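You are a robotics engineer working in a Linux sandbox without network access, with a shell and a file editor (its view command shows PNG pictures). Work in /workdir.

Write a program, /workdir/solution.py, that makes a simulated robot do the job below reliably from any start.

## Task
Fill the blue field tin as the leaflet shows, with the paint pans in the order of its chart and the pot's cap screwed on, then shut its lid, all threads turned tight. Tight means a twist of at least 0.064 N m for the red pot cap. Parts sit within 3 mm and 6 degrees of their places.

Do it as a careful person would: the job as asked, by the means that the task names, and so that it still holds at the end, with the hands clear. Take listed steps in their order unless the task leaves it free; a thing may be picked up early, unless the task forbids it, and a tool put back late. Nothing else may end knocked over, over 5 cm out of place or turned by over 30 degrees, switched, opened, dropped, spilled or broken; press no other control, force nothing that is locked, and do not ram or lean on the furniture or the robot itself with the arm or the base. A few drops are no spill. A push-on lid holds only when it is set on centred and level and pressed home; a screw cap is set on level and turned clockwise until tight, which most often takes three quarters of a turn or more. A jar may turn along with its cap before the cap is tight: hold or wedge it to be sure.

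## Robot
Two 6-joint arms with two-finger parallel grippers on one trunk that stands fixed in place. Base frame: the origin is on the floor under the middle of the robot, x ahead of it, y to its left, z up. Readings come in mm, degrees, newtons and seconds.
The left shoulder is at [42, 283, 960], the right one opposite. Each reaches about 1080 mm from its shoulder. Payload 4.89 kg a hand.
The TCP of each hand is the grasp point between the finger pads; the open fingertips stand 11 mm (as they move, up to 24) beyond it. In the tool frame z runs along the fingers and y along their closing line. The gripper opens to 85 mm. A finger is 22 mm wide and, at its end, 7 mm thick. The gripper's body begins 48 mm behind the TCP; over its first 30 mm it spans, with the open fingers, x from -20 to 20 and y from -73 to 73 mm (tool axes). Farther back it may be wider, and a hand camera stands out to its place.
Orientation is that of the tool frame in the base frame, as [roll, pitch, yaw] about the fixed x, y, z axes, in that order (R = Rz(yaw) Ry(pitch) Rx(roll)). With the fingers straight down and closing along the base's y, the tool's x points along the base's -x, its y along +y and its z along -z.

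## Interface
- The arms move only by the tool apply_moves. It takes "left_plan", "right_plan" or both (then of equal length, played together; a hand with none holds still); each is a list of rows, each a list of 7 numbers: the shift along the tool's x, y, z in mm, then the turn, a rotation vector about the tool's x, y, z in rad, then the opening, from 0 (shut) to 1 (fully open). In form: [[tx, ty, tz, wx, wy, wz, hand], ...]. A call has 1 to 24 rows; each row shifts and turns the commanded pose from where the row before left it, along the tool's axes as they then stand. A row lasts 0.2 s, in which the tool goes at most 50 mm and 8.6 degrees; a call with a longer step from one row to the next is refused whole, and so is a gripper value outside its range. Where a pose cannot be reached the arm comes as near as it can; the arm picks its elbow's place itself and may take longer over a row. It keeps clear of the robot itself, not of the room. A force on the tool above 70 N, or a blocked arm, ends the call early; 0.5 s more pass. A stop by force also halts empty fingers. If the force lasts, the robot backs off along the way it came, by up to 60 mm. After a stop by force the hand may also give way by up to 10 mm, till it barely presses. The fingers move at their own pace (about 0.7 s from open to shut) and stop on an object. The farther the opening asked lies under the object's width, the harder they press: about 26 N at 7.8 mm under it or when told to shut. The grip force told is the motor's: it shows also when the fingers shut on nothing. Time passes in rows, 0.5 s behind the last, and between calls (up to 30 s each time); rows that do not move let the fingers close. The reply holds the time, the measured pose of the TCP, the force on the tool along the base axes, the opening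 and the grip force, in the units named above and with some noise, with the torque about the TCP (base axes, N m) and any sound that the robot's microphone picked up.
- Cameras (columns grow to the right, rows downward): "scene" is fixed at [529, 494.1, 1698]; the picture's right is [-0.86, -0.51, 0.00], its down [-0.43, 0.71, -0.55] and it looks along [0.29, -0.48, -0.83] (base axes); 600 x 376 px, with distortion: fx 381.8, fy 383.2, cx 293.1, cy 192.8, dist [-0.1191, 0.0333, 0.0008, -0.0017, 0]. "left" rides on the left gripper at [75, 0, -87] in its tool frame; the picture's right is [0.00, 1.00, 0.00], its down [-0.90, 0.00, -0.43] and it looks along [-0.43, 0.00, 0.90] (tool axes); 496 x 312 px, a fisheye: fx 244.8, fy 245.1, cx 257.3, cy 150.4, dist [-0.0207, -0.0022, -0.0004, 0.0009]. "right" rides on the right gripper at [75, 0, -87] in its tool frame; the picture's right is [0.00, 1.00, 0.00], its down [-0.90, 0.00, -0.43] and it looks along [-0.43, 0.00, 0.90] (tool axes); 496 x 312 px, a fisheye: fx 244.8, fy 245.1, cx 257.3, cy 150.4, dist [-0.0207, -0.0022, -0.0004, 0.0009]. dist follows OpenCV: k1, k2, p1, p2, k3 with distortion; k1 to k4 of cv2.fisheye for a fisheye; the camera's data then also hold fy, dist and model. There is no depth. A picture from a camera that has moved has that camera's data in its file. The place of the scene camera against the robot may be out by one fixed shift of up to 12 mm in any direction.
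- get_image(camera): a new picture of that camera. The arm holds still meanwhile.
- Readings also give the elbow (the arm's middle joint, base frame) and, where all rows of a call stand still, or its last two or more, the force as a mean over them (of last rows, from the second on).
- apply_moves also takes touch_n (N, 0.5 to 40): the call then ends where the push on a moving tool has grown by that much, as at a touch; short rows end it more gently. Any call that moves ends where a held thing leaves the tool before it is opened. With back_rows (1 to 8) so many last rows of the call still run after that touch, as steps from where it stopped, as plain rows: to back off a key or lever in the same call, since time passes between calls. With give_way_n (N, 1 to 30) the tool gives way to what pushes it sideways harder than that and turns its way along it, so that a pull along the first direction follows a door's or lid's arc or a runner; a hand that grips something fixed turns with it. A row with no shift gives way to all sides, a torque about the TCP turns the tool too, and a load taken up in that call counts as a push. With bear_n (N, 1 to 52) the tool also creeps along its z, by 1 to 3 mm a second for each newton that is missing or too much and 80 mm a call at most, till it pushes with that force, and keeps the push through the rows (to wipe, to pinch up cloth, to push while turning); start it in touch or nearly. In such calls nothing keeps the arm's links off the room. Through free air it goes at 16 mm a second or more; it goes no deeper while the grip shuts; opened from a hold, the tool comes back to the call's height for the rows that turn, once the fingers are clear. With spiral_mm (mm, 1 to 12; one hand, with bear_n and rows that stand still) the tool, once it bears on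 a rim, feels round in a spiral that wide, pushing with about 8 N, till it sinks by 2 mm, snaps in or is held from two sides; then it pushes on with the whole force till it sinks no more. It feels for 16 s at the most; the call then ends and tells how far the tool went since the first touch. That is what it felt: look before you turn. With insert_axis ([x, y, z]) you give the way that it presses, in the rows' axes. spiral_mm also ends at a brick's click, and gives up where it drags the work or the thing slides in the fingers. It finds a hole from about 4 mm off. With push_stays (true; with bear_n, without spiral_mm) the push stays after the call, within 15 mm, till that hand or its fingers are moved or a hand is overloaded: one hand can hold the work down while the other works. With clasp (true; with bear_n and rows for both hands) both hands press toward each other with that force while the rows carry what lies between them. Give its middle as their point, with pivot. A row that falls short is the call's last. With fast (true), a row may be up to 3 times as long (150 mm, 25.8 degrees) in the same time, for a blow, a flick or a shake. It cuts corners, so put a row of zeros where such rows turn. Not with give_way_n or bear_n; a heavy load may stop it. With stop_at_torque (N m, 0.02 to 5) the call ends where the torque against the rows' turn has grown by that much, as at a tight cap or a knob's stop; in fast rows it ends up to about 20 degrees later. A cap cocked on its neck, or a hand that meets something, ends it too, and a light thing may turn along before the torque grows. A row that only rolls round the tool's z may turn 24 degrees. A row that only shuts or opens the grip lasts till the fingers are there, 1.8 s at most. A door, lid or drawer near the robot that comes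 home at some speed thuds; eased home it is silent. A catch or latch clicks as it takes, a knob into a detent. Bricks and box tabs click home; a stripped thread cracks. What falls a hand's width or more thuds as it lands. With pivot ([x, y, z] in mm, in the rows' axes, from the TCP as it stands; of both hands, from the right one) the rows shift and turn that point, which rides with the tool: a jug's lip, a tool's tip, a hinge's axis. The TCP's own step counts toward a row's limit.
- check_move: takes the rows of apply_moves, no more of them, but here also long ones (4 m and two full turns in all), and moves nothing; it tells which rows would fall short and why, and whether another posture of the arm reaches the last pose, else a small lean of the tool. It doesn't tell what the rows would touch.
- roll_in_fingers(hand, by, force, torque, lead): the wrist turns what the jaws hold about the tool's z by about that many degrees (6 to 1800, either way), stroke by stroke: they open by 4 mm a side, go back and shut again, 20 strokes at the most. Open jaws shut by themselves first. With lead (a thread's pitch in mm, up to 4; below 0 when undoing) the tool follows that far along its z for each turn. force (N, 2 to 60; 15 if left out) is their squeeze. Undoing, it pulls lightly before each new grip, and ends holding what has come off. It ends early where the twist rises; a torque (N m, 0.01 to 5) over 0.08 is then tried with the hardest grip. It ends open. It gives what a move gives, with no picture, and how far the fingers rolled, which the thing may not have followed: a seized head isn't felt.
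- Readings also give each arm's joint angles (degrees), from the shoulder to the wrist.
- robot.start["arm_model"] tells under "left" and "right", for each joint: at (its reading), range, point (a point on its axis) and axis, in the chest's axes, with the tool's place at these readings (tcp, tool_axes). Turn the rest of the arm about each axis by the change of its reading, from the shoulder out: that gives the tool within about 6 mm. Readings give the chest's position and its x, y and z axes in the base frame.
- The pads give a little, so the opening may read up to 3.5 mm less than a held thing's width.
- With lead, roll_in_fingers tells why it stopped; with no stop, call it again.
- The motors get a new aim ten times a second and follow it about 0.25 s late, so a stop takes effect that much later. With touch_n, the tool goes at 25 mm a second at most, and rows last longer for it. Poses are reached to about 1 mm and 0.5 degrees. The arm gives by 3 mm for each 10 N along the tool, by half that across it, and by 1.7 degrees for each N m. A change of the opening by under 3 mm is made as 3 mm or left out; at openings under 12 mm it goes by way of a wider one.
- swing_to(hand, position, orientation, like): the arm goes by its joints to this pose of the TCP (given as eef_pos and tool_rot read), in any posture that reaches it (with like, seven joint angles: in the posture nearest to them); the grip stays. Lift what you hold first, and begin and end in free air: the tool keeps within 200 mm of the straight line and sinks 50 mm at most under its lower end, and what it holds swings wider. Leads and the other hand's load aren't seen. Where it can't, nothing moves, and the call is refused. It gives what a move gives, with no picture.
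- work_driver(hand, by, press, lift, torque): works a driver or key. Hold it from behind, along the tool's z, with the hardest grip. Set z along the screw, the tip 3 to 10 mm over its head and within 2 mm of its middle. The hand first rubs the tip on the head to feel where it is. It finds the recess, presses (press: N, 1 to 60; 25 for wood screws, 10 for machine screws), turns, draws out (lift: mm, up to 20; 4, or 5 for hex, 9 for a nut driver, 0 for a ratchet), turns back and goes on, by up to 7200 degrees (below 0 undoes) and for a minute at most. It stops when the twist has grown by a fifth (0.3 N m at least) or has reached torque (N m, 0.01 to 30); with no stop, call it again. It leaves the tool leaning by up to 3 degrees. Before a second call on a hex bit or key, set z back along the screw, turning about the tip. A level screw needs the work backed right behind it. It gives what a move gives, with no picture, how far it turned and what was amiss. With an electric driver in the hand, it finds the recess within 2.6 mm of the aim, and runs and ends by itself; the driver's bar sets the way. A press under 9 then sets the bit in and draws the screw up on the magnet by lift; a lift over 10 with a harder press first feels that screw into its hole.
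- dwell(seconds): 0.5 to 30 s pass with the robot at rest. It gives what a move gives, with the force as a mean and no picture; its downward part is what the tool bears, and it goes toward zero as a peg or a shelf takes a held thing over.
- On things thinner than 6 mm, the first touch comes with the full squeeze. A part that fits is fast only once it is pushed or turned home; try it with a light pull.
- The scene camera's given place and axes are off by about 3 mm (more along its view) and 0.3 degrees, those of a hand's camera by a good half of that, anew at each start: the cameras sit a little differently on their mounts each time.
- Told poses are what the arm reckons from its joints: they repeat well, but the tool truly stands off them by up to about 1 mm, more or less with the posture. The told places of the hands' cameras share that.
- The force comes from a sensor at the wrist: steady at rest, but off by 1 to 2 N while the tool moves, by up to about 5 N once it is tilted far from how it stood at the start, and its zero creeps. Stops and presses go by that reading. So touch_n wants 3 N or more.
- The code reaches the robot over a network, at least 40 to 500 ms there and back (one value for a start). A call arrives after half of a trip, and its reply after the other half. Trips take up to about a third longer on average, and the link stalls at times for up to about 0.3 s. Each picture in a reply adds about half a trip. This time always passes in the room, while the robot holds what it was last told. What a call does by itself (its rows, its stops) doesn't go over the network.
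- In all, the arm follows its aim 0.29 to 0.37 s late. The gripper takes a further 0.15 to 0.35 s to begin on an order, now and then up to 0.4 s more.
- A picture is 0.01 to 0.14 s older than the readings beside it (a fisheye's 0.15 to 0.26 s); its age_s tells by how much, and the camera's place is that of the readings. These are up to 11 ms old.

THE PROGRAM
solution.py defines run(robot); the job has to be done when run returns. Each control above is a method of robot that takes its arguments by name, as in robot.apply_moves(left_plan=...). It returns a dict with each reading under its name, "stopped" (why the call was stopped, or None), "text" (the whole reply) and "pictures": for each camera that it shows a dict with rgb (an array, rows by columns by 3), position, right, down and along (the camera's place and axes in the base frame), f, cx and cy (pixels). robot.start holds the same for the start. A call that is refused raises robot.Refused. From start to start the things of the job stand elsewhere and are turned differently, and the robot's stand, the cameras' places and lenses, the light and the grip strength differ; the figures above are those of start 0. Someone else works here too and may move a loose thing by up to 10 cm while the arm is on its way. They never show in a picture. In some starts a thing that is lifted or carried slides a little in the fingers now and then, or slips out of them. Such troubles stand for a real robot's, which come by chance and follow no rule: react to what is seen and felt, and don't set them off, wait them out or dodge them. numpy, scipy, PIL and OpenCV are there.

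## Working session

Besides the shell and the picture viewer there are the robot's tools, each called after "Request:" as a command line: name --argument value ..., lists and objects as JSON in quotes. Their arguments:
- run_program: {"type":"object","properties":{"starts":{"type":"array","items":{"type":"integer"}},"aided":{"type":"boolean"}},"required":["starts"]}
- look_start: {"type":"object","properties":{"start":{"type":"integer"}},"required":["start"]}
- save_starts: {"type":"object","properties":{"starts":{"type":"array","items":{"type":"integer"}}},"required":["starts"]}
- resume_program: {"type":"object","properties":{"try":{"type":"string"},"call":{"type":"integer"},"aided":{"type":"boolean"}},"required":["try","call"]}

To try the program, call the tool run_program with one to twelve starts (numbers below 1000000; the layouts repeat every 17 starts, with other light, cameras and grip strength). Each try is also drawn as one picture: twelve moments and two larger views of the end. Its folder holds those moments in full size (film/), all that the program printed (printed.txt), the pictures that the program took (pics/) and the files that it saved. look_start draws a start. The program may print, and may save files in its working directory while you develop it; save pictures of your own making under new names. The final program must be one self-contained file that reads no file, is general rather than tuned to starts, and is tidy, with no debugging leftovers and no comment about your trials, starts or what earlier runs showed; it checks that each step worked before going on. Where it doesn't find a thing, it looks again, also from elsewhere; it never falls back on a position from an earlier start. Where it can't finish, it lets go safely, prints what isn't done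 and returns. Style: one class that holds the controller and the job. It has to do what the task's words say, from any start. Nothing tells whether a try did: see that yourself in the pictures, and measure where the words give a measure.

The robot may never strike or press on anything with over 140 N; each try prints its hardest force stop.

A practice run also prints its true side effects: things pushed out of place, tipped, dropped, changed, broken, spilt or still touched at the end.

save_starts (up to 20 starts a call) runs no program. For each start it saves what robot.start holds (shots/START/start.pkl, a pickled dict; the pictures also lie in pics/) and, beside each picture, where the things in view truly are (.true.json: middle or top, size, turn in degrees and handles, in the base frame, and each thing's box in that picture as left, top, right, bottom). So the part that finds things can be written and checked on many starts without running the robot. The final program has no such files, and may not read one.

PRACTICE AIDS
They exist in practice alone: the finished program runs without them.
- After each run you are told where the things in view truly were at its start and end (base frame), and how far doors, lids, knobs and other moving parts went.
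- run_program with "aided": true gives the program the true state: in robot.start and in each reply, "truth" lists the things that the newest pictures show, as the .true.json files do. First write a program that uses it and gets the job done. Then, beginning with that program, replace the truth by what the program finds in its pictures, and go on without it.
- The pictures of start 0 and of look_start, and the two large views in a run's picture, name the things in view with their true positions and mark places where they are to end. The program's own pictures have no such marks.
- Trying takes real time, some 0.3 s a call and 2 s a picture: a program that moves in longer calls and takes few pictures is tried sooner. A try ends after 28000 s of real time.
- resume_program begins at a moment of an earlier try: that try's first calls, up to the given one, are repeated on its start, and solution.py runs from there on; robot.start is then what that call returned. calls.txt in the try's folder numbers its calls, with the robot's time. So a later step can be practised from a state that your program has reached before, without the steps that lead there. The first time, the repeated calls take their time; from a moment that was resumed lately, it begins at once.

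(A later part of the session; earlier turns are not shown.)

```bash
cd /workdir && sed -n 1,450p src/job.py
```

```text
HANDS = {"left": 1, "right": -1}
CARRY = 34.0
FOUND = 0.5
STROKE = 100.0
WRIST = 172.0
SEATED = 1.3
SQUEEZE = 6.0
TIGHT = 0.11
SPARE = 8.0


class Setback(Exception):
    """A step did not go as it should; the text tells what was seen or felt."""


class Packer:
    def __init__(self, robot):
        self.robot = robot
        self.arms = {}
        for name, side in HANDS.items():
            shoulder = np.add(robot.start["chest position"], robot.start["arm_model"][name]["point"][0])
            self.arms[name] = SimpleNamespace(name=name, side=side, shoulder=shoulder, opening=85.0,
                                              error=np.eye(4), level=None, load=None, held=None)
        self.read(robot.start)
        for arm in self.arms.values():
            arm.aim = arm.tool
            arm.mount = inverse(arm.tool) @ camera_pose(robot.start["pictures"][arm.name])
        self.tin = self.mat = self.arm = self.record = self.holder = None
        self.leaflet, self.fixtures, self.things, self.doubts, self.slots = [], [], [], [], make_slots()
        self.lid = LID_OPEN

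    # ---- moving and looking ----

    def read(self, reply):
        self.reply = reply
        for name, arm in self.arms.items():
            rotation = Rotation.from_euler("xyz", reply[name + "_tool_rot"], degrees=True).as_matrix()
            arm.tool, arm.width = pose(reply[name + "_eef_pos"], rotation), reply[name + "_grip_width"]
            arm.force, arm.torque = (np.array(reply[name + key]) for key in ("_contact_force", "_ft_torque"))

    def move(self, arm, *path, step=40.0, degrees=8.0, rest=0, **options):
        """Moves the hand through the poses, halting at each. Tells whether it got there without a stop."""
        poses = [arm.aim]
        for k, target in enumerate(path):
            poses += poses[-1:] * (k > 0) + self.between(arm, poses[-1], target, step, degrees)
        return self.play(arm, poses[1:] + poses[-1:] * rest, **options)

    def between(self, arm, A, B, step, degrees):
        """Poses on the way from A to B, turning the way round that the wrist allows."""
        ends = []
        for T in (A, B):
            (lean, yaw), wrist = lean_and_yaw(T), self.wrist(arm, T)
            ends.append(np.r_[T[:3, 3], lean, yaw + 360 * round((wrist.heading + wrist.roll - yaw) / 360)])
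        change = ends[1] - ends[0]
        rows = max(np.linalg.norm(change[:3]) / step, (np.linalg.norm(change[3:6]) + abs(change[6])) / degrees)
        return [pose(p[:3], turn(p[3:6], 1) @ turn(Z, p[6]) @ DOWN)
                for p in np.linspace(*ends, max(1, int(np.ceil(rows))) + 1)[1:]]

    def play(self, arm, poses, **options):
        """Sends one row for each pose."""
        steps = [untwist(inverse(a) @ b) for a, b in zip([arm.aim] + poses, poses)]
        rows = [[*map(float, d[:3]), *map(float, np.radians(d[3:])), float(arm.opening) / 85] for d in steps]
        for k in range(0, len(rows), 24):
            self.read(self.robot.apply_moves(**{arm.name + "_plan": rows[k:k + 24]}, **options))
            short = "bear_n" not in options and np.linalg.norm(arm.tool[:3, 3] - poses[:k + 24][-1][:3, 3]) > 15
            if short or self.reply["stopped"] or "out of reach" in self.reply["text"]:
                arm.aim = arm.tool
                return False
        arm.aim = arm.tool if "bear_n" in options else poses[-1]
        return True

    def go(self, arm, *path, **options):
        if not self.move(arm, *path, **options):
            raise Setback(f"the {arm.name} hand did not get through: {self.reply['stopped'] or 'out of reach'}")

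    def feel(self, arm, target, step, touch_n):
        """Goes toward a pose. Gives the hand's place at a touch that a second try bears out, or None if it got there."""
        touch = None
        while not self.move(arm, target, step=step, touch_n=touch_n):
            self.note("felt", (arm.tool[:3, 3] - target[:3, 3]), arm.force)  #dev
            if touch is not None and (arm.tool[:3, 3] - touch) @ unit(target[:3, 3] - touch) < 1.5:
                return touch
            touch = arm.tool[:3, 3]

    def trim(self, arm):
        """Takes out what the hand is off from its aim."""
        target = arm.aim
        for _ in range(2):
            error = untwist(inverse(arm.tool) @ target)
            if np.linalg.norm(error[:3]) < 0.5 and np.linalg.norm(error[3:]) < 0.7:
                break
            arm.aim = arm.tool
            self.go(arm, target, rest=1)

    def set_grip(self, arm, opening):
        arm.opening = min(85.0, opening)
        self.move(arm, rest=1)

    def look(self, arm):
        picture = self.robot.get_image(camera=arm.name)["pictures"][arm.name]
        view = make_view(picture, camera_pose(picture) @ inverse(arm.mount), arm.width, arm.error)
        view.mat = self.mat and mat_colour(view, self.mat, self.blocks(self.things))
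        self.log(arm, picture)  #dev
        return view

    def look_from(self, arm, T, opening=85.0):
        """Takes a picture from the pose, or from a near one that is within reach and clear."""
        arm.opening = opening
        for _ in range(60):
            outward, roll = unit((T[:3, 3] - arm.shoulder) * [1, 1, 0]), self.wrist(arm, T).roll
            if abs(roll) > WRIST - SPARE:
                T = T @ pose(rotation=turn(Z, 3 * np.sign(roll)))
            elif not self.reaches(arm, T, SPARE):
                leaning = pose(T[:3, 3], turn(np.cross(outward, Z), 4) @ T[:3, :3])
                T = leaning if lean_of(T) < 22 else shifted(T, -8 * outward)
            elif self.tin is not None and gap(self.hand_boxes(arm, T, gripper_boxes(opening)), self.obstacles()) < 8:
                T = shifted(T, 8 * Z)
        self.travel(arm, T)
        return self.look(arm)

    def wrist(self, arm, T):
        """For a pose of the hand: the heading of the arm, the roll of its last joint, and the joint at which the
        forearm meets the wrist, with its y axis across the arm."""
        centre = T[:3, 3] - 242 * T[:3, 2]
        x, y, _ = centre - arm.shoulder
        heading = np.arctan2(y, x) + arm.side * np.arcsin(min(1, 133.9 / np.hypot(x, y)))
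        across = np.array([-np.sin(heading), np.cos(heading), 0])
        link = unit(np.cross(T[:3, 2], across))
        roll = np.arctan2(-link @ T[:3, 1], -link @ T[:3, 0])
        return SimpleNamespace(heading=np.degrees(heading), roll=np.degrees(roll),
                               joint=pose(centre - 99.7 * link, np.c_[link, across, np.cross(link, across)]))

    def reaches(self, arm, T, spare=0):
        """Whether the arm, with its elbow up, reaches a pose with something to spare (mm and half degrees)."""
        wrist = self.wrist(arm, T)
        stretch = np.linalg.norm(np.cross(wrist.joint[:3, 3] - arm.shoulder, wrist.joint[:3, 1]))
        return stretch < 812 - spare and abs(wrist.roll) < WRIST - spare / 2

    def hand_boxes(self, arm, T, body):
        """The boxes of a hand at a pose, with those of its wrist."""
        joints = box(-60, 60, -50 * arm.side, 185 * arm.side, -50, 50, self.wrist(arm, T).joint)
        return np.vstack([moved_boxes(T, body), joints])

    def blocks(self, things):
        """The boxes of the tin and of some parts."""
        return np.vstack([moved_boxes(self.tin, tin_boxes(self.lid)), boxes_of(things)])

    def obstacles(self, *without):
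        others = [t for t in self.things if not any(t is w for w in without)]
        holder = [self.hand_boxes(self.holder, self.holder.tool, gripper_boxes(LID_JAWS))] if self.holder else []
        return np.vstack([self.blocks(others), *self.fixtures, *holder])

    def ways(self, start, target):
        """Ways from one pose to another, the plain ones first: straight, over the top, round the front of the lid,
        and the same after drawing the hand back at either end."""
        def in_front(T):
            return shifted(T, -max(0, apply(inverse(self.tin), T[:3, 3])[0] + 20) * self.tin[:3, 0])

        for out, back in sorted(itertools.product((0, 70, 150), repeat=2), key=sum):
            ends = backed_off(start, out), backed_off(target, back)
            for rise in (None, 0, 30, 70, 130):
                top = max(T[2, 3] for T in ends) + (rise or 0)
                a, b = (T if rise is None else pose([*T[:2, 3], top], T[:3, :3]) for T in ends)
                for detour in ([], [in_front(a)], [in_front(b)], [in_front(a), in_front(b)]):
                    path = [start, ends[0], a, *detour, b, ends[1], target]
                    yield [q for p, q in zip(path, path[1:]) if not np.allclose(p, q)] or [target]

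    def travel(self, arm, target):
        """Goes to a pose by the first way that keeps the hand and its load clear of everything known."""
        if self.tin is None:
            return self.go(arm, target, rest=2)
        body, world = gripper_boxes(max(arm.opening, arm.width)), self.obstacles(arm.load)
        if arm.load:
            body = np.vstack([body, moved_boxes(arm.held, KINDS[arm.load.kind].box)])

        def clearance(T):
            return gap(self.hand_boxes(arm, T, body), world)

        start = arm.aim
        need, spare = min(6, clearance(start), clearance(target)) - 0.5, 0 if self.reaches(arm, start) else -9
        for path in self.ways(start, target):
            poses = (T for p, q in zip([start] + path, path) for T in self.between(arm, p, q, 8, 5))
            if all(self.reaches(arm, T, spare) and clearance(T) > need for T in poses):
                return self.go(arm, *path, step=30 if arm.load else 40, rest=2)
        raise Setback(f"the {arm.name} hand has no free way")

    def use(self, arm):
        """Makes room for one arm and takes over the height of the mat as that arm has felt it."""
        if self.arm is not None and self.arm is not arm and self.arm is not self.holder:
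            self.travel(self.arm, self.waiting_pose(self.arm))
        self.arm = arm
        if arm.level is not None:
            self.mat.pose[2, 3] = arm.level
            self.set_tin(shifted(self.tin, (arm.level - self.tin[2, 3]) * Z))

    def waiting_pose(self, arm):
        return downward([470, self.mat.pose[1, 3] + 450 * arm.side, self.mat.pose[2, 3] + 250])

    def may_work(self, arm, point):
        """Whether the hand can work at a point without getting near the other, waiting hand."""
        return arm is not self.holder and arm.side * apply(inverse(self.mat.pose), point)[1] > -240

    def serves(self, arm, point):
        """Whether the hand can work at a point from straight above."""
        return self.may_work(arm, point) and all(self.reaches(arm, downward(point + z * Z), SPARE) for z in (15, 80))

    # ---- finding things ----

    def facing(self):
        """1 if the open tin faces the robot, -1 if it has its hinge toward the robot."""
        return np.sign(self.tin[0, 0])

    def over_tin(self, arm, x, y, z, yaw=0):
        """A pose of the hand in the tin's frame, with y counted toward the arm's own side."""
        return self.tin @ downward([x, y * arm.side * self.facing(), z], yaw)

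    def yaw_over_tin(self, T):
        return lean_and_yaw(inverse(self.tin) @ T)[1]

    def in_tin(self, T):
        return bool((np.abs(apply(inverse(self.tin), T[:3, 3])[:2]) < [62, 117]).all())

    def behind_lid(self, half_width=190):
        return area_at(self.tin, 160, 0, 120, half_width)

    def set_tin(self, tin):
        for thing in self.things:
            if self.in_tin(thing.pose):
                thing.pose = tin @ inverse(self.tin) @ thing.pose
        self.tin = tin

    def search_tin(self, arm):
        """Looks for the tin from high up, from several places if need be, and once more from above where it seems
        to be. The camera looks along the hinge, so that the chart shows whichever way round the tin stands."""
        height = arm.level or 760

        def look_at(x, y, z):
            found = find_tin(self.look_from(arm, downward([x, y, height + z], -90 * arm.side), arm.opening), height)
            self.note("search tin", found.support, found.evidence, None if found.pose is None else (found.pose[:3, 3], round(yaw_of(found.pose))))  #dev
            return found

        for x, y in ((750, 80), (700, -40), (820, -20), (660, 130), (800, 180), (600, 0), (750, -140)):
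            rough = look_at(x, y * arm.side, 290)
            if rough.pose is not None:
                found = look_at(*rough.pose[:2, 3], 235)
                if found.support > FOUND:
                    found.pose[2, 3] = arm.level or found.pose[2, 3]
                    return self.set_tin(found.pose)
        raise Setback("the tin is not to be seen")

    def track_tin(self, views, spread=3.0, height=0.01):
        """Measures the tin's pose anew, helped by the pans that sit in it; fails if it is not where it was."""
        seated = [placed(shifted(s.pose, -6.5 * Z), PAINT_EDGES[::2]) for s in self.slots if s.kind == "pan" and s.thing]
        found = fit(np.vstack([TIN_EDGES, *seated]), self.tin, views,
                    [spread, spread, height, 0.01, 0.01, spread / 2], (5, 3, 2, 1.5, 1, 1),
                    moved_boxes(pose(-2 * Z), boxes_of(self.things)))
        self.note("tin", found.support, untwist(inverse(self.tin) @ found.pose)[[0, 1, 5]])  #dev
        if found.support > FOUND:
            self.set_tin(found.pose)
        return found.support > FOUND

    def calibrate_arm(self, arm):
        """Measures how the hand's camera sits, and feels the height of the tin's floor. Fails if the tin moves."""
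        views = []
        for y, z, yaw in ((20, 180, 0), (10, 75, 85), (10, 75, 0), (10, 75, -85)):
            views.append(self.look_from(arm, self.over_tin(arm, -20, y, z, yaw), 38))
            if not self.track_tin(views[-1:], 6, 5):
                return False
        tin, _, support = calibrate(views, self.tin, False)
        spot = tin @ downward([-27 * self.facing(), 0.8, FLOOR + fingertip(38)])
        self.travel(arm, shifted(spot, 45 * Z))
        self.go(arm, shifted(spot, 12 * Z), rest=1)
        touch = self.feel(arm, shifted(spot, -10 * Z), 1.5, 4)
        self.go(arm, shifted(spot, 45 * Z))
        if touch is None:
            return False
        tin[2, 3] = touch[2] - fingertip(arm.width) - FLOOR
        self.tin, arm.error, support = calibrate(views, tin, True)
        self.note("calibrated", untwist(self.tin), untwist(arm.error), support)  #dev
        views.append(self.look_from(arm, self.over_tin(arm, -30, -30, 140)))
        if not (support > FOUND and self.track_tin(views[-1:])):
            return False
        arm.level, arm.chart = self.tin[2, 3], (self.tin.copy(), [views[0], views[-1]])
        return True

    def survey_views(self, arm, frame, again=0):
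        places = ([(-30, 200, 175, 0), (-30, 370, 175, 0), (30, 285, 175, 0)],
                  [(0, 190, 140, -50), (60, 260, 140, 60), (0, 440, 160, 0), (-50, 300, 140, 0)],
                  [(-50, 60, 190, 0), (50, 200, 170, -70), (40, 420, 170, 40), (-60, 480, 200, 0)])[again % 3]
        return [self.look_from(arm, frame @ downward([x, y * arm.side, z], yaw * arm.side)) for x, y, z, yaw in places]

    def side_of(self, arm):
        return area_at(self.mat.pose, 35, 250 * arm.side, 195, 250)

    def take_stock(self, area, views):
        """Replaces what is known of the loose parts in an area by what the views show."""
        views, blocks = [v for v in views if v.mat is not None], self.blocks([])
        seen = []
        for view in views:
            for spot in spots(view, self.mat, area, np.vstack([blocks, *self.leaflet])):
                if spot.width > 8 and 15 < spot.length < 190 and not self.in_tin(pose(spot.point)) and all(
                        np.linalg.norm(spot.point - s.point) > 6 for s in seen):
                    seen.append(spot)
        found = [recognise("brush", brush_guesses(s, self.mat), views, blocks) for s in seen
                 if s.length > 80 and s.width < 35]
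        found += [recognise(kind, guesses(kind, s, self.mat), views, blocks) for s in seen if s.length < 62
                  for kind in KINDS if kind != "brush"]
        self.things = [t for t in self.things if self.in_tin(t.pose) or over_edge(area, t.pose[:3, 3]) > 0]
        for thing in sorted(found, key=lambda f: -f.evidence):
            if thing.support > FOUND and thing.evidence > 8:
                self.add(thing, views)

    def add(self, thing, views):
        """Takes up a newly seen part, unless something known is in its place or close looks there have failed."""
        if gap(boxes_of([thing]), np.vstack([self.blocks(self.things), *self.leaflet])) < -6:
            return
        if thing.kind != "pan" and any(t.kind == thing.kind for t in self.things):
            return
        if sum(np.linalg.norm(thing.pose[:3, 3] - point) < 10 for point in self.doubts) > 1:
            return
        self.refit(thing, views)
        self.things.append(thing)
        self.note("found", thing.kind, apply(inverse(self.tin), thing.pose[:3, 3]), tilt_of(thing.pose), thing.support)  #dev

    def look_inside(self, arm, side):
        """A record of the tin's contents: two views from above one of its ends."""
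        views = [self.look_from(arm, self.tin @ downward([x, 20 * side, 85], -yaw * side))
                 for x, yaw in ((-35, 75), (15, 105))]
        if not self.track_tin(views):
            raise Setback("the tin is not where it was")
        return SimpleNamespace(arm=arm, side=side, tin=self.tin.copy(), views=views)

    def search_inside(self, lost):
        """Looks for a part that has fallen into the tin, where the tin differs from its last record."""
        arm = self.record.arm
        self.open_lid()
        self.use(arm)
        now = self.look_inside(arm, self.record.side)
        spot = new_spot(self.record, now)
        self.note("new spot", spot and (apply(inverse(self.tin), spot.point), spot.length, spot.width))  #dev
        if spot is not None:
            views = now.views + [self.look_from(arm, downward(spot.point + 75 * Z, yaw)) for yaw in (75 * now.side, 0)]
            found = recognise(lost.kind, fallen_guesses(lost.kind, spot), views, self.blocks(self.things), 3)
            self.note("inside", found.support, found.evidence, untwist(inverse(self.tin) @ found.pose), tilt_of(found.pose))  #dev
            found.paint = lost.paint
            if found.support > FOUND:
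                self.add(found, views)

    def refit(self, thing, views):
        """Measures the pose of a lying part anew, helped by what it must be lying on."""
        edges, blocks = KINDS[thing.kind].edges, self.blocks([t for t in self.things if t is not thing])
        reaches = (5, 3, 2, 1.5, 1, 1)
        best = fit(edges, thing.pose, views, [3, 3, 1.5, 4, 4, 6], reaches, blocks)
        thing.flat = thing.kind == "brush"
        if not thing.flat and not self.in_tin(thing.pose):
            best.evidence -= 8 + 0.2 * abs(best.evidence)
            for T, flat in [*rests(thing.kind, best.pose, self.mat), *rests(thing.kind, thing.pose, self.mat)]:
                found = fit(edges, T, views, [3, 3, 0.1, 0.1, 0.1, 6] if flat else [3, 3, 0.3, 2, 2, 6], reaches, blocks)
                found.evidence += 5 * flat
                if found.evidence > best.evidence:
                    best, thing.flat = found, flat
        thing.pose, thing.support = best.pose, best.support
        paint = paint_of(thing.pose, views, blocks)
        thing.paint = thing.paint if paint is None else paint

    def arms_near(self, T):
        """Both arms, first the one on whose side of the mat the pose lies."""
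        return sorted(self.arms.values(), key=lambda arm: -arm.side * apply(inverse(self.mat.pose), T[:3, 3])[1])

    def prepare(self):
        """Finds the tin, the mat, the leaflet and the parts, and reads the chart in the lid."""
        left, right = self.arms.values()
        for arm in (right, left):
            self.go(arm, downward([460, 420 * arm.side, 1040]))
        self.search_tin(left)
        frame, surveys = self.tin @ pose(40 * X, turn(Z, 90 - 90 * self.facing())), {}
        for arm in (left, right):
            self.arm = arm
            for attempt in itertools.count():
                if self.calibrate_arm(arm):
                    break
                if attempt == 3:
                    raise Setback("the tin could not be measured")
                self.search_tin(arm)
            surveys[arm.name] = self.survey_views(arm, frame)
            if arm is left:
                self.travel(arm, frame @ downward([-90, 340, 175]))
        views, blocks = sum(surveys.values(), []), self.blocks([])
        self.mat = area_at(frame, 0, 0, 90, 330)
        for view in views:
            view.mat = mat_colour(view, self.mat, blocks)
        self.mat = find_mat(views, frame, blocks)
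        self.mat.pose[2, 3] = right.level
        self.leaflet = leaflet_boxes(views, self.mat, blocks)
        self.fixtures = [box(-400, 600, -900, 900, -50, -MAT_THICKNESS, self.mat.pose),
                         box(*np.c_[-self.mat.half, self.mat.half].ravel(), -MAT_THICKNESS, 0, self.mat.pose),
                         *self.leaflet]
        for arm in (left, right):
            self.mat.pose[2, 3] = arm.level
            self.take_stock(self.side_of(arm), surveys[arm.name])
        self.read_chart()
        self.use(right)
        self.record = self.look_inside(right, -self.facing())
        for thing in self.things:
            if thing.kind == "brush":
                self.fixtures += [box(x - 4, x + 4, -12, 12, -12, 3, thing.pose) for x in (-50, 50)]

    def read_chart(self):
        for slot, (x, y, z) in zip(self.slots, SWATCHES):
            colours = []
            for tin, views in (arm.chart for arm in self.arms.values()):
                for view in views:
                    view.mat = mat_colour(view, self.mat, moved_boxes(tin, tin_boxes(LID_OPEN)))
                colours.append(face_colour(tin @ lid_pose(LID_OPEN) @ pose([x, y, 0]), z, -1, views))
            colours = [c for c in colours if c is not None]
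            if not colours:
                raise Setback("the chart in the lid could not be read")
            slot.swatch = np.mean(colours, axis=0)

    def part_for(self, slot):
        """The loose part that belongs in a slot; pans are shared out by their likeness to the chart."""
        loose = [t for t in self.things if t.kind == slot.kind and not any(s.thing is t for s in self.slots)]
        if slot.kind != "pan" or not loose:
            return loose[0] if loose else None
        empty = [s for s in self.slots if s.kind == "pan" and s.thing is None]
        gaps = np.array([[min(5, colour_gap(t.paint, s.swatch)) for t in loose] for s in empty])
        for i, j in zip(*linear_sum_assignment(gaps ** 2 - [4 * t.support for t in loose])):
            if empty[i] is slot and gaps[i, j] < 4:
                self.note("colour gap", gaps[i, j], np.sort(gaps[i])[:2])  #dev
                return loose[j]

    # ---- planning ----

    def awkwardness(self, arm, T, widths, world, wanted, exits, spare):
        """A cost for working the fingers between two widths at a pose and leaving it by the given shifts. It is
        infinite if that cannot be done with `spare` mm of reach and a tenth as much room."""
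        if lean_of(T) > 68 - spare or not all(self.reaches(arm, shifted(T, d), spare) for d in (0, *exits)):
            return np.inf
        body = np.vstack([gripper_boxes(widths[0])[:8:4], gripper_boxes(widths[1])])
        clearance = min(gap(self.hand_boxes(arm, shifted(T, d), body), world) for d in (0, *exits))
        if clearance < 0.15 * spare - 0.7:
            return np.inf
        return 3 * max(0, wanted - clearance) + 0.1 * lean_of(T) + 0.005 * abs(lean_and_yaw(T)[1])

    def best_goal(self, arm, grip, width, goals, world, spare):
        """The best of the poses, each with a cost, in which a part held by that grip could be set down."""
        best = (np.inf, None)
        for cost, goal in goals:
```

```bash
cd /workdir && sed -n 450,910p src/job.py
```

```text
        for cost, goal in goals:
            T = goal @ grip
            if cost + 0.15 * lean_of(T) < best[0]:
                cost += 0.05 * lean_of(T) + self.awkwardness(arm, T, (width - 2, width + 5), world, 2,
                                                             [15 * Z, 32 * Z], spare)
                best = min(best, (cost, goal), key=lambda b: b[0])
        return best

    def plan(self, arm, thing, goals, crosswise, under=None):
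        """The best way to take a part so that it can be set down in one of the goals; None if there is none."""
        kind, world = KINDS[thing.kind], self.obstacles(thing)
        world_at_goal = self.obstacles(thing, under)
        options = [(cost + 0.1 * lean_of(thing.pose @ S @ grip), n, S, grip, width)
                   for n, (cost, grip, width) in enumerate(grasps(thing.kind, crosswise)) for S in kind.alike
                   if lean_of(thing.pose @ S @ grip) <= 60]
        best, places = SimpleNamespace(cost=np.inf), {}
        for cost, n, S, grip, width in sorted(options, key=lambda o: o[0]):
            if cost >= best.cost:
                break
            if n not in places:
                places[n] = self.best_goal(arm, grip, width, goals, world_at_goal, SPARE)
            T = thing.pose @ S @ grip
            cost += places[n][0] - 0.1 * lean_of(T)
            for margin, extra in ((14, 0), (8, 2), (4, 5)):
                if cost + extra < best.cost:
                    total = cost + extra + self.awkwardness(arm, T, (width - 2, width + margin), world, 3,
                                                            [-20 * T[:3, 2], -45 * T[:3, 2], 20 * Z, 40 * Z], SPARE)
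                    if total < best.cost:
                        best = SimpleNamespace(cost=total, turned=S, grip=grip, width=width, opening=width + margin,
                                               goal=places[n][1])
        return best if best.cost < np.inf else None

    def goals(self, slot):
        place = self.tin @ slot.pose
        if slot.kind == "cap":
            place[:2, 3] = apply(self.under(slot).pose, 12 * Z)[:2]
        return [(0, place @ S) for S in KINDS[slot.kind].alike]

    def under(self, slot):
        """The pot, for the slot of the cap."""
        return next(s.thing for s in self.slots if s.kind == "pot") if slot.kind == "cap" else None

    def free_spot(self, arm, thing, slot):
        """A place on the mat with room to set a part down, from which an arm can take it on to its slot."""
        world = np.vstack([self.blocks([t for t in self.things if t is not thing]), *self.fixtures[2:]])
        takers = [a for a in self.arms.values() if self.serves(a, apply(self.tin, slot.pose[:3, 3]))]
        points = grid(self.mat.pose, np.arange(-80, 61, 10.0), arm.side * np.arange(100, 331, 10.0), 0).reshape(-1, 3)
        return max(points, key=lambda p: (self.serves(arm, p), any(self.serves(a, p) for a in takers),
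                                          min(70, gap(box(-1, 1, -1, 1, 0, 99, pose(p))[None], world))
                                          - 0.02 * np.linalg.norm(p - thing.pose[:3, 3])))

    def staging_goals(self, arm, thing, slot, attitudes):
        """Poses in which to set a part aside; from a slant it drops onto its nearest face by itself."""
        spot, goals = self.free_spot(arm, thing, slot), []
        for slant, axis, yaw, attitude in itertools.product((0, 15, 30), (X, -X, Y, -Y), range(0, 360, 30), attitudes):
            if slant or axis is X:
                R = turn(Z, yaw) @ turn(axis, slant) @ attitude
                goals.append((0.15 * slant, pose(spot + half_height(thing.kind, R) * Z, R)))
        return goals

    # ---- handling ----

    def plan_for(self, arm, thing, slot, attitudes):
        """A plan to take a part to its slot (with no attitudes given) or to set it aside in one of the attitudes."""
        if attitudes:
            return self.plan(arm, thing, self.staging_goals(arm, thing, slot, attitudes), True)
        if self.holder is None:
            return self.plan(arm, thing, self.goals(slot), False, self.under(slot))

    def choose_plan(self, thing, slot):
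        """A plan for one of the arms to take a part to its slot or, where one grip cannot do that, to a place from
        which it can be done. Where the lid is in the way, the other hand holds it down."""
        arms = self.arms_near(thing.pose)
        for attitudes, arm in itertools.product(([], [np.eye(3)], [ON_SIDE, ON_SIDE.T]), arms):
            plan = self.may_work(arm, thing.pose[:3, 3]) and self.plan_for(arm, thing, slot, attitudes)
            if plan:
                plan.arm, plan.direct = arm, not attitudes
                self.note("PLAN", slot.name, arm.name, plan.direct, plan.cost, "flat" * thing.flat, np.r_[lean_and_yaw(thing.pose @ plan.turned @ plan.grip)], np.r_[lean_and_yaw(plan.goal @ plan.grip)], plan.opening, inverse(plan.grip)[:3, 3])  #dev
                return plan
        if self.holder is arms[1] or over_edge(self.behind_lid(), thing.pose[:3, 3]) > 0:
            raise Setback(f"the {slot.name} cannot be taken where it lies")
        self.lower_lid(arms[1])
        return self.choose_plan(thing, slot)

    def approach(self, thing, slot):
        """Brings a hand over a part, looking again from near by. Gives the plan for taking it."""
        views = []

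        def measure():
            before = thing.pose
            self.refit(thing, views)
            change = np.linalg.norm(untwist(inverse(before) @ thing.pose).reshape(2, 3), axis=1)
            self.note("close look", thing.support, "flat" * thing.flat, tilt_of(thing.pose), untwist(inverse(before) @ thing.pose))  #dev
            if thing.support < FOUND - 0.05 or change[0] > 10:
                self.doubts.append(before[:3, 3])
                raise Setback(f"the {slot.name} is not where it was")
            if self.part_for(slot) is not thing:
                raise Setback(f"from near by the {slot.name} has another colour")
            return (change < [3, 5]).all()

        if not thing.flat:
            self.use(next(arm for arm in self.arms_near(thing.pose) if arm is not self.holder))
            views += [self.look_from(self.arm, downward(thing.pose[:3, 3] + 85 * Z, yaw), 50) for yaw in (70, -70)]
            measure()
        for _ in range(3):
            plan = self.choose_plan(thing, slot)
            self.use(plan.arm)
            plan.arm.opening = plan.opening
            self.travel(plan.arm, backed_off(thing.pose @ plan.turned @ plan.grip, 45))
            views.append(self.look(plan.arm))
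            if measure():
                return plan
        raise Setback(f"the {slot.name} cannot be measured")

    def pick(self, arm, thing, plan):
        target = thing.pose @ plan.turned @ plan.grip
        self.go(arm, backed_off(target, 18))
        if self.feel(arm, target, 4, 6) is not None:
            raise Setback(f"the fingers meet something on their way to the {thing.kind}")
        self.trim(arm)
        self.set_grip(arm, plan.width - SQUEEZE)
        self.note("gripped", arm.width, self.reply[arm.name + "_grasp_force"], untwist(inverse(target) @ arm.tool))  #dev
        if not (self.holds(arm) and plan.width - SQUEEZE < arm.width < plan.width + 3):
            self.set_grip(arm, plan.opening)
            raise Setback(f"the fingers did not shut well on the {thing.kind}")
        off = (inverse(arm.tool) @ target)[:3, 3]
        arm.load, arm.held = thing, shifted(inverse(plan.grip), off * [1, 0, 1])
        rise = self.tin[2, 3] + CARRY + half_height(thing.kind, thing.pose[:3, :3]) - thing.pose[2, 3]
        self.go(arm, shifted(arm.aim, max(rise, 15) * Z), step=15, rest=2)
        self.track_load(arm, self.look(arm))

    def holds(self, arm):
        return self.reply[arm.name + "_grasp_force"] > 1 and arm.width > arm.opening + 0.3

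    def track_load(self, arm, view):
        """Measures how the held part sits between the fingers."""
        thing, frame = arm.load, view.tool
        down = -frame[2, :3] * [1, 0, 1]
        best = None
        for slid, swung in ((0, 0), (4, 0), (8, 0), (0, 15), (0, -15), (4, 15), (4, -15)):
            start = frame @ pose(arm.held[:3, 3] + slid * down, turn(Y, swung) @ arm.held[:3, :3])
            found = fit(KINDS[thing.kind].edges, start, [view], [2, 0.4, 0.5, 0.5, 3, 1], (5, 3, 2, 1.5, 1, 1),
                        axes=frame[:3, :3])
            if best is None or found.support > best.support + 0.12:
                best = found
        self.note("held", best.support, untwist(inverse(frame) @ best.pose @ inverse(pose(rotation=arm.held[:3, :3]))) - [*arm.held[:3, 3], 0, 0, 0])  #dev
        if best.support < FOUND - 0.15:
            raise Setback("the part is not between the fingers as it should be")
        thing.pose, arm.held = best.pose, inverse(frame) @ best.pose

    def lower(self, arm, target, beyond=3.0):
        """Lowers the load over the target till it touches."""
        self.go(arm, pose([*target[:2, 3], arm.aim[2, 3]], target[:3, :3]))
        if self.feel(arm, shifted(target, 7 * Z), 5, 5) is None:
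            self.trim(arm)
            self.move(arm, shifted(target, -beyond * Z), step=1.5, touch_n=4)

    def press_in(self, arm, target):
        """Presses the load into its place. Where it stays on a rim, the side push of the rim's bevel or else the
        torque tells which way it has to go. Gives how far above the target it ends."""
        aim, press = target, KINDS[arm.load.kind].press
        for attempt in range(3):
            if attempt:
                self.go(arm, shifted(arm.aim, 5 * Z), step=3)
            self.lower(arm, aim)
            touch = arm.tool[:3, 3] - target[:3, 3]  #dev
            force, torque = arm.force, arm.torque
            self.move(arm, rest=9, bear_n=press)
            if not self.holds(arm):
                raise Setback(f"the {arm.load.kind} has slipped out of the fingers")
            force, torque, height = arm.force - force, arm.torque - torque, arm.tool[2, 3] - target[2, 3]
            self.note("pressed", touch, arm.tool[:3, 3] - target[:3, 3], force, 100 * torque, lean_and_yaw(target)[1])  #dev
            if height < SEATED:
                break
            side_push = force * [1, 1, 0]
            way = 0.8 * unit(side_push) if np.linalg.norm(side_push) > 0.2 * press else 1.6 * unit(np.cross(torque, Z))
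            aim = pose([*arm.tool[:2, 3], target[2, 3]] + way, target[:3, :3])
        return height

    def release(self, arm, rise=35.0):
        arm.load.pose = arm.tool @ arm.held
        self.set_grip(arm, arm.opening + SQUEEZE + 5)
        arm.load = None
        self.go(arm, shifted(arm.aim, rise * Z), step=10, rest=2)

    def seat_for(self, arm, slot):
        """The pose of the hand that puts its load into the slot."""
        grip, goals = inverse(arm.held), []
        for _, goal in self.goals(slot):
            yaw = self.yaw_over_tin(goal @ grip)
            wanted = self.yaw_over_tin(arm.aim) if self.in_tin(arm.aim) else 0 if slot.kind == "cap" else yaw
            goals.append((0.2 * abs(yaw - wanted), goal))
        _, goal = self.best_goal(arm, grip, arm.width, goals, self.obstacles(arm.load, self.under(slot)), 0)
        if goal is None:
            raise Setback(f"the {slot.name} does not go in as it is held")
        return goal @ grip

    def hover(self, arm, slot):
        """Brings the load over its slot, and measures both in one picture."""
        rise = max(CARRY - slot.pose[2, 3] + KINDS[slot.kind].size[2] / 2, 18)
        for _ in range(3):
            self.travel(arm, shifted(self.seat_for(arm, slot), rise * Z))
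            view = self.look(arm)
            self.track_load(arm, view)
            if self.track_tin([view]):
                return
            self.search_tin(arm)
        raise Setback("the tin cannot be measured")

    def insert(self, arm, thing, slot):
        for attempt in range(2):
            if attempt:
                self.go(arm, shifted(arm.aim, 20 * Z), step=10)
            self.hover(arm, slot)
            height = self.press_in(arm, self.seat_for(arm, slot))
            if height < SEATED or slot.kind == "cap" and height < 3:
                break
        if height > 6:
            raise Setback(f"the {slot.name} does not go down into its place")
        if slot.kind == "cap":
            self.screw(arm)
        self.release(arm)
        side = np.sign(slot.pose[1, 3] if abs(slot.pose[1, 3]) > 20 else -self.yaw_over_tin(arm.aim))
        record = self.look_inside(arm, side or 1)
        self.check(thing, slot, record.views, KINDS[slot.kind].leeway)
        if slot.thing is not None:
            self.record = record

    def turn_cap(self, arm, degrees, rest=0, **options):
        """Turns the held cap clockwise about its axis while bearing on it. Tells whether nothing stopped that."""
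        axis = pose(apply(arm.tool, arm.held[:3, 3]))
        angles = np.linspace(0, degrees, int(degrees / 7) + 2)[1:]
        path = [axis @ pose(rotation=turn(Z, -a)) @ inverse(axis) @ arm.aim for a in angles]
        return self.play(arm, path + path[-1:] * rest, bear_n=8, **options)

    def free_turn(self, arm, way):
        """How far the hand can turn clockwise (way 1) or back (way -1) before its wrist or the lid stops it."""
        return max(0.0, min(WRIST - 3 + way * self.wrist(arm, arm.aim).roll, STROKE + way * self.yaw_over_tin(arm.aim)))

    def screw(self, arm):
        """Screws the held cap on, stroke by stroke. Once it gets stiff, small steps go on till the twist is tight."""
        width, free = KINDS["cap"].size[0], arm.torque[2]
        for _ in range(14):
            if not self.turn_cap(arm, self.free_turn(arm, 1), stop_at_torque=0.06):
                self.note("stiff", arm.tool[:3, 3] - self.tin[:3, 3], lean_and_yaw(arm.tool)[1], 100 * arm.torque)  #dev
                twists = []
                while len(twists) < 15 and self.free_turn(arm, 1) > 0:
                    self.turn_cap(arm, 2, rest=4)
                    twists.append(arm.torque[2] - free)
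                    self.note("step", lean_and_yaw(arm.tool)[1], arm.force, 100 * arm.torque, 100 * free)  #dev
                    if len(twists) > 1 and min(twists[-2:]) > TIGHT:
                        return
            self.note("stroke", arm.tool[:3, 3] - self.tin[:3, 3], lean_and_yaw(arm.tool)[1], arm.force, 100 * arm.torque)  #dev
            self.set_grip(arm, width + 10)
            above = [*apply(arm.tool, arm.held[:3, 3])[:2], self.tin[2, 3] + 24.5 + fingertip(width)]
            self.go(arm, downward(above, lean_and_yaw(arm.aim)[1] + self.free_turn(arm, -1)))
            self.trim(arm)
            free = arm.torque[2]
            self.set_grip(arm, width - SQUEEZE)
            arm.held[:2, 3] = 0
        raise Setback("the cap does not get tight")

    def check(self, thing, slot, views, leeway):
        """Measures a part that was put into a slot, and marks the slot as filled only if it sits well."""
        kind = KINDS[thing.kind]
        goal = min((T for _, T in self.goals(slot)), key=lambda T: np.linalg.norm(untwist(inverse(T) @ thing.pose)))
        goal = shifted(goal, -THREAD * Z * (slot.kind == "cap"))
        blocks = self.blocks([t for t in self.things if t is not thing and t is not self.under(slot)])
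        found = None
        for start in [goal] + [goal @ pose(2 * Z, turn(axis, 12)) for axis in (X, -X, Y, -Y)]:
            other = fit(kind.seated, start, views, [2, 2, 2, 6, 6, 4], (4, 3, 2, 1.5, 1, 1), blocks)
            if found is None or other.support > found.support + 0.1:
                found = other
        off = untwist(inverse(goal) @ found.pose) * [1, 1, 1, slot.kind != "brush", 1, kind.turns > 0]
        self.note("check", slot.name, found.support, off)  #dev
        sits = found.support > FOUND and (np.linalg.norm(off.reshape(2, 3), axis=1) < leeway).all()
        slot.thing = thing if sits else None
        thing.pose, thing.flat = (goal, True) if sits else (found.pose, False)
        if found.support < FOUND:
            raise Setback(f"the {slot.name} is not to be seen in its place")

    def set_aside(self, arm, goal):
        target = goal @ inverse(arm.held)
        self.travel(arm, shifted(target, CARRY * Z))
        self.lower(arm, target, 8)
        self.release(arm)

    def bring(self, thing, slot):
        if over_edge(self.behind_lid(), thing.pose[:3, 3]) > 0:
            self.open_lid()
        elif self.holder is None and self.facing() > 0 and over_edge(self.behind_lid(110), thing.pose[:3, 3]) < -25:
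            self.lower_lid(self.arms_near(thing.pose)[1])
        plan = self.approach(thing, slot)
        self.pick(plan.arm, thing, plan)
        if plan.direct:
            self.insert(plan.arm, thing, slot)
        else:
            self.set_aside(plan.arm, plan.goal)
            self.take_stock(self.side_of(plan.arm), self.survey_views(plan.arm, self.mat.pose))
            self.open_lid()

    def let_go(self, arm, slot):
        """After a setback: draws the hand back, and puts down on the mat whatever it still holds."""
        thing = arm.load
        if thing is not None:
            thing.pose = arm.tool @ arm.held
            if not self.holds(arm):
                arm.load = None
        self.move(arm, backed_off(arm.tool, 20), shifted(backed_off(arm.tool, 20), 20 * Z), step=10, touch_n=10)
        if arm.load is not None:
            R = (downward([0, 0, 0]) @ arm.held)[:3, :3]
            self.set_aside(arm, pose(self.free_spot(arm, thing, slot) + half_height(thing.kind, R) * Z, R))

    def find_tin_again(self, arm):
        self.open_lid()
        self.use(arm)
        if not self.track_tin([self.look_from(arm, self.over_tin(arm, -30, 20, 170))]):
            self.search_tin(arm)

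    def search_side(self, arm, lost, again):
        """Looks anew at this arm's side of the table, and with more care round the place where a part was lost."""
        self.find_tin_again(arm)
        views = self.survey_views(arm, self.mat.pose, again)
        if lost is not None and not self.in_tin(lost.pose) and self.arms_near(lost.pose)[0] is arm:
            above = np.r_[lost.pose[:2, 3], self.tin[2, 3] + 150]
            views += [self.look_from(arm, downward(above, yaw)) for yaw in (80, -80)]
        self.take_stock(self.side_of(arm), views)

    def search_behind(self):
        """Has one hand hold the lid down while the other looks at what the lid has hidden."""
        if self.holder is None:
            self.lower_lid(self.arms["left"])
        arm = next(arm for arm in self.arms.values() if arm is not self.holder)
        self.use(arm)
        views = [self.look_from(arm, self.over_tin(arm, x, y, 120, yaw * arm.side * self.facing()))
                 for x, y, yaw in ((110, 90, 0), (170, 70, -80), (150, -20, -65))]
        self.take_stock(self.behind_lid(), views)

    def find_again(self, slot, lost, again):
        """Looks for a slot's part, first where it was last known to be and then everywhere else."""
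        near, far = self.arms_near(lost.pose if lost else self.arm.tool)
        self.things = [t for t in self.things if t is not lost]
        searches = {1: lambda: self.search_side(near, lost, again), 3: lambda: self.search_side(far, lost, again),
                    0 if self.holder else 4: self.search_behind}
        if lost is not None:
            searches[0 if self.in_tin(lost.pose) else 2] = lambda: self.search_inside(lost)
        for rank in sorted(searches):
            searches[rank]()
            if self.part_for(slot) is not None:
                return
        self.doubts.clear()

    def fill(self, slot):
        """Puts the slot's part in, with a fresh look after each setback."""
        last, upset, searches = None, False, 0
        self.doubts.clear()
        for _ in range(16):
            try:
                if upset:
                    self.let_go(self.arm, slot)
                if upset or self.part_for(slot) is None:
                    self.find_again(slot, last, searches)
                upset = False
                if self.part_for(slot) is None:
                    searches += 1
                    if searches > 3:
                        break
                else:
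                    last = self.part_for(slot)
                    self.bring(last, slot)
            except Setback as setback:
                print(f"Trying again: {setback}.")
                self.note("SETBACK", setback)  #dev
                upset = True
            if slot.thing is not None:
                return
        self.let_go(self.arm, slot)
        raise Setback(f"the {slot.name} could not be {'put in' if last else 'found'}")

    def inspect(self):
        """Checks once more all that is in the tin."""
        side = self.record.side
        views = self.record.views + self.look_inside(self.arm, -side).views
        for slot in self.slots:
            if slot.thing is not None:
                self.check(slot.thing, slot, views, (3, 6))

    def hold_for(self, arm, degrees, drawn):
        return self.tin @ lid_hold(degrees, drawn, arm.side * self.facing(), self.facing())

    def lead_lid(self, holds):
        """Leads the lid through some holds, each an angle and which finger lies against the lid."""
        arm = self.holder
        path = [arm.aim] + [self.hold_for(arm, *hold) for hold in holds]
        self.play(arm, [T for a, b in zip(path, path[1:]) for T in self.between(arm, a, b, 5, 4)], touch_n=12)

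    def lower_lid(self, arm):
        """Takes the open lid's side loosely between the jaws and eases it down till it rests on the lower finger."""
        self.find_tin_again(arm)
        arm.opening = LID_JAWS
        self.travel(arm, backed_off(self.hold_for(arm, LID_OPEN, 0.5), 55))
        self.holder, self.lid = arm, LID_LOW
        self.lead_lid([(LID_OPEN, 0.5), *((angle, 1) for angle in np.linspace(LID_OPEN, 65, 9)),
                       *((angle, 0) for angle in (55, 47, 39, 31, LID_LOW))])

    def leave_lid(self, degrees):
        arm, self.holder, self.lid = self.holder, None, degrees
        self.go(arm, backed_off(arm.aim, 55), step=10)
        return arm

    def open_lid(self):
        """If a hand holds the lid down, it leads the lid back to its stop."""
        if self.holder is not None:
            self.use(self.holder)
            self.lead_lid([*((angle, 0) for angle in np.linspace(LID_LOW, LID_OPEN, 13)), (LID_OPEN, 0.5)])
            self.find_tin_again(self.leave_lid(LID_OPEN))

    def shut_lid(self):
        """Eases the lid down, and feels whether it is home."""
        arm = min(self.arms.values(), key=lambda a: np.linalg.norm(a.shoulder - self.tin[:3, 3]))
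        for _ in range(3):
            self.lower_lid(arm)
            self.lead_lid([(angle, 0) for angle in (16, 11, 7, 4)])
            self.go(arm, shifted(arm.aim, 15 * arm.side * self.facing() * self.tin[:3, 1]), step=3)
            self.leave_lid(LID_OPEN)
            spot = downward(self.over_tin(arm, -30 - 15 * self.facing(), 70, LID_TOP + fingertip(0))[:3, 3])
            arm.opening = 0
            self.go(arm, shifted(arm.aim, 40 * Z), shifted(spot, 60 * Z), rest=2)
            if self.feel(arm, shifted(spot, -5 * Z), 5, 4) is not None:
                self.move(arm, rest=8, bear_n=6)
            height = arm.tool[2, 3] - spot[2, 3]
            self.note("lid", height)  #dev
            self.go(arm, shifted(spot, 60 * Z))
            if abs(height) < 2:
                self.lid = 0
                return
            if height > 0:
                break
        raise Setback("the lid does not shut")

    def park(self):
        self.open_lid()
        for arm in sorted(self.arms.values(), key=lambda a: a is not self.arm):
            if self.mat is not None:
                self.travel(arm, self.waiting_pose(arm))

    def run(self):
        self.prepare()
        for slot in self.slots[:-1]:
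            self.fill(slot)
            self.save(slot.name)  #dev
        self.inspect()
        for slot in self.slots:
            if slot.thing is None:
                self.fill(slot)
        self.save("all")  #dev
        self.shut_lid()
        self.park()
```

```bash
cd /workdir && cat src/dev.py build.sh my/ed.py my/n.sh my/a3.py; ls; ls tries 2>/dev/null | tail -30; cat my/x5.py
```

```text
import pickle, time, os, traceback
np.set_printoptions(precision=1, suppress=True, linewidth=200)
T0 = time.time(); LOG = []; OUT = []; CALLS = [0]
def _note(self, *a):
    OUT.append('%4d %5.0f ' % (CALLS[0], self.reply.get('clock', 0)) + 'p%-3d ' % (len(LOG) - 1) + ' '.join('%.2f' % x if isinstance(x, float) else str(x).replace('array', '').replace('np.float64', '') for x in a))
def _log(self, arm, picture):
    LOG.append(dict(pic=picture, h=arm.name, w=arm.width, error=arm.error, mount=arm.mount, call=CALLS[0], truth=self.robot.truth, tin=self.tin, held=arm.held if arm.load else None,
                    things=[(t.kind, t.pose, t is arm.load) for t in self.things], mat=self.mat, lid=self.lid))
def _save(self, name):
    os.makedirs('state', exist_ok=True)
    for a in self.arms.values(): a.chart = None
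    pickle.dump({k: v for k, v in vars(self).items() if k != 'robot'}, open('state/%d.pkl' % CALLS[0], 'wb')); self.note('SAVED', name)
Packer.note, Packer.log, Packer.save = _note, _log, _save
class Spy:
    def __init__(s, r): s.r = r; s.start = r.start; s.Refused = r.Refused; s.truth = None
    def __getattr__(s, n):
        f = getattr(s.r, n)
        def g(**k):
            r = f(**k); CALLS[0] += 1; s.truth = r.get('truth')
            if r.get('stopped') and 'as much as was asked' not in r['stopped'] or 'sound' in r['text'].lower() or 'heard' in r['text'].lower(): OUT.append('%4d      REPLY %s' % (CALLS[0], ' | '.join(l for l in r['text'].split('\n') if not l.startswith(('left_', 'right_', 'chest', 'clock')))[:400]))
            return r
        return g
def run(robot):
    spy = Spy(robot)
    try:
        if RESUME:
            job = Packer.__new__(Packer); vars(job).update(pickle.load(open(RESUME[0], 'rb'))); job.robot = spy; CALLS[0] = RESUME[1]
            RESUME[2](job)
        else:
            job = Packer(spy); job.run()
    except Exception:
        OUT.append(traceback.format_exc()); print(traceback.format_exc()[-600:])
    finally:
        pickle.dump(LOG, open('log.pkl', 'wb')); open('notes.txt', 'w').write('\n'.join(OUT) + '\n')
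        print('real %.0f s, %d calls, %d pictures' % (time.time() - T0, CALLS[0], len(LOG)))
RESUME = None
cd /workdir; cat src/core.py src/job.py src/dev.py $1 > solution.py; python -c "import ast;ast.parse(open('solution.py').read())"
import re
def replace_def(path, name, new, method=False):
    s=open(path).read(); ind='    ' if method else ''
    m=re.search(r'^%sdef %s\(.*?(?=^\n*(?:%s)(?:def |class |# ----|[A-Z_]+(?:, [A-Z_]+)* = )|\Z)'%(ind,name,ind+'|' if method else ''),s,re.S|re.M) if False else None
    i=s.index('\n%sdef %s('%(ind,name))+1
    lines=s[i:].split('\n'); n=1
    while n<len(lines) and (lines[n]=='' or lines[n].startswith(ind+' ')): n+=1
    while lines[n-1]=='': n-=1
    j=i+len('\n'.join(lines[:n]))
    open(path,'w').write(s[:i]+new.strip('\n')+s[j:])
def core(name,new): replace_def('src/core.py',name,new)
def job(name,new): replace_def('src/job.py',name,new,True)
def sub(path,a,b,n=1):
    path='src/%s.py'%path; s=open(path).read(); assert s.count(a)>=1,a; assert n==0 or s.count(a)==n,(s.count(a),a); open(path,'w').write(s.replace(a,b))
grep -v "found\|colour gap\|SAVED" runs/$1*/notes.txt | sed 's/stopped in row//; s/the commanded pose.*//' | cut -c1-${2:-170}
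import sys; sys.path.insert(0,'my')
from t import *
L=LOG(sys.argv[1]); idx=eval(sys.argv[2]); n=int(sys.argv[3])
ims=[]
for i in idx:
    if i<len(L):
        im=np.ascontiguousarray(L[i].rgb[:,:,::-1]); cv2.putText(im,str(i),(5,20),0,.6,(0,255,255),1); ims.append(im)
cv2.imwrite('pics/a3.png',tile(ims,n))
build.sh
my
pics
runs
shots
solution.py
src
start0
def _short(self):
    left, right = self.arms.values()
    for arm in (right, left):
        self.go(arm, downward([460, 420 * arm.side, 1040]))
    self.search_tin(left)
    self.set_grip(left, 24); self.search_tin(left)
    self.go(left, downward([460, 420, 1040]))
    self.set_grip(right, 24); self.search_tin(right)
    print('\n'.join(OUT))
Packer.run = _short
```

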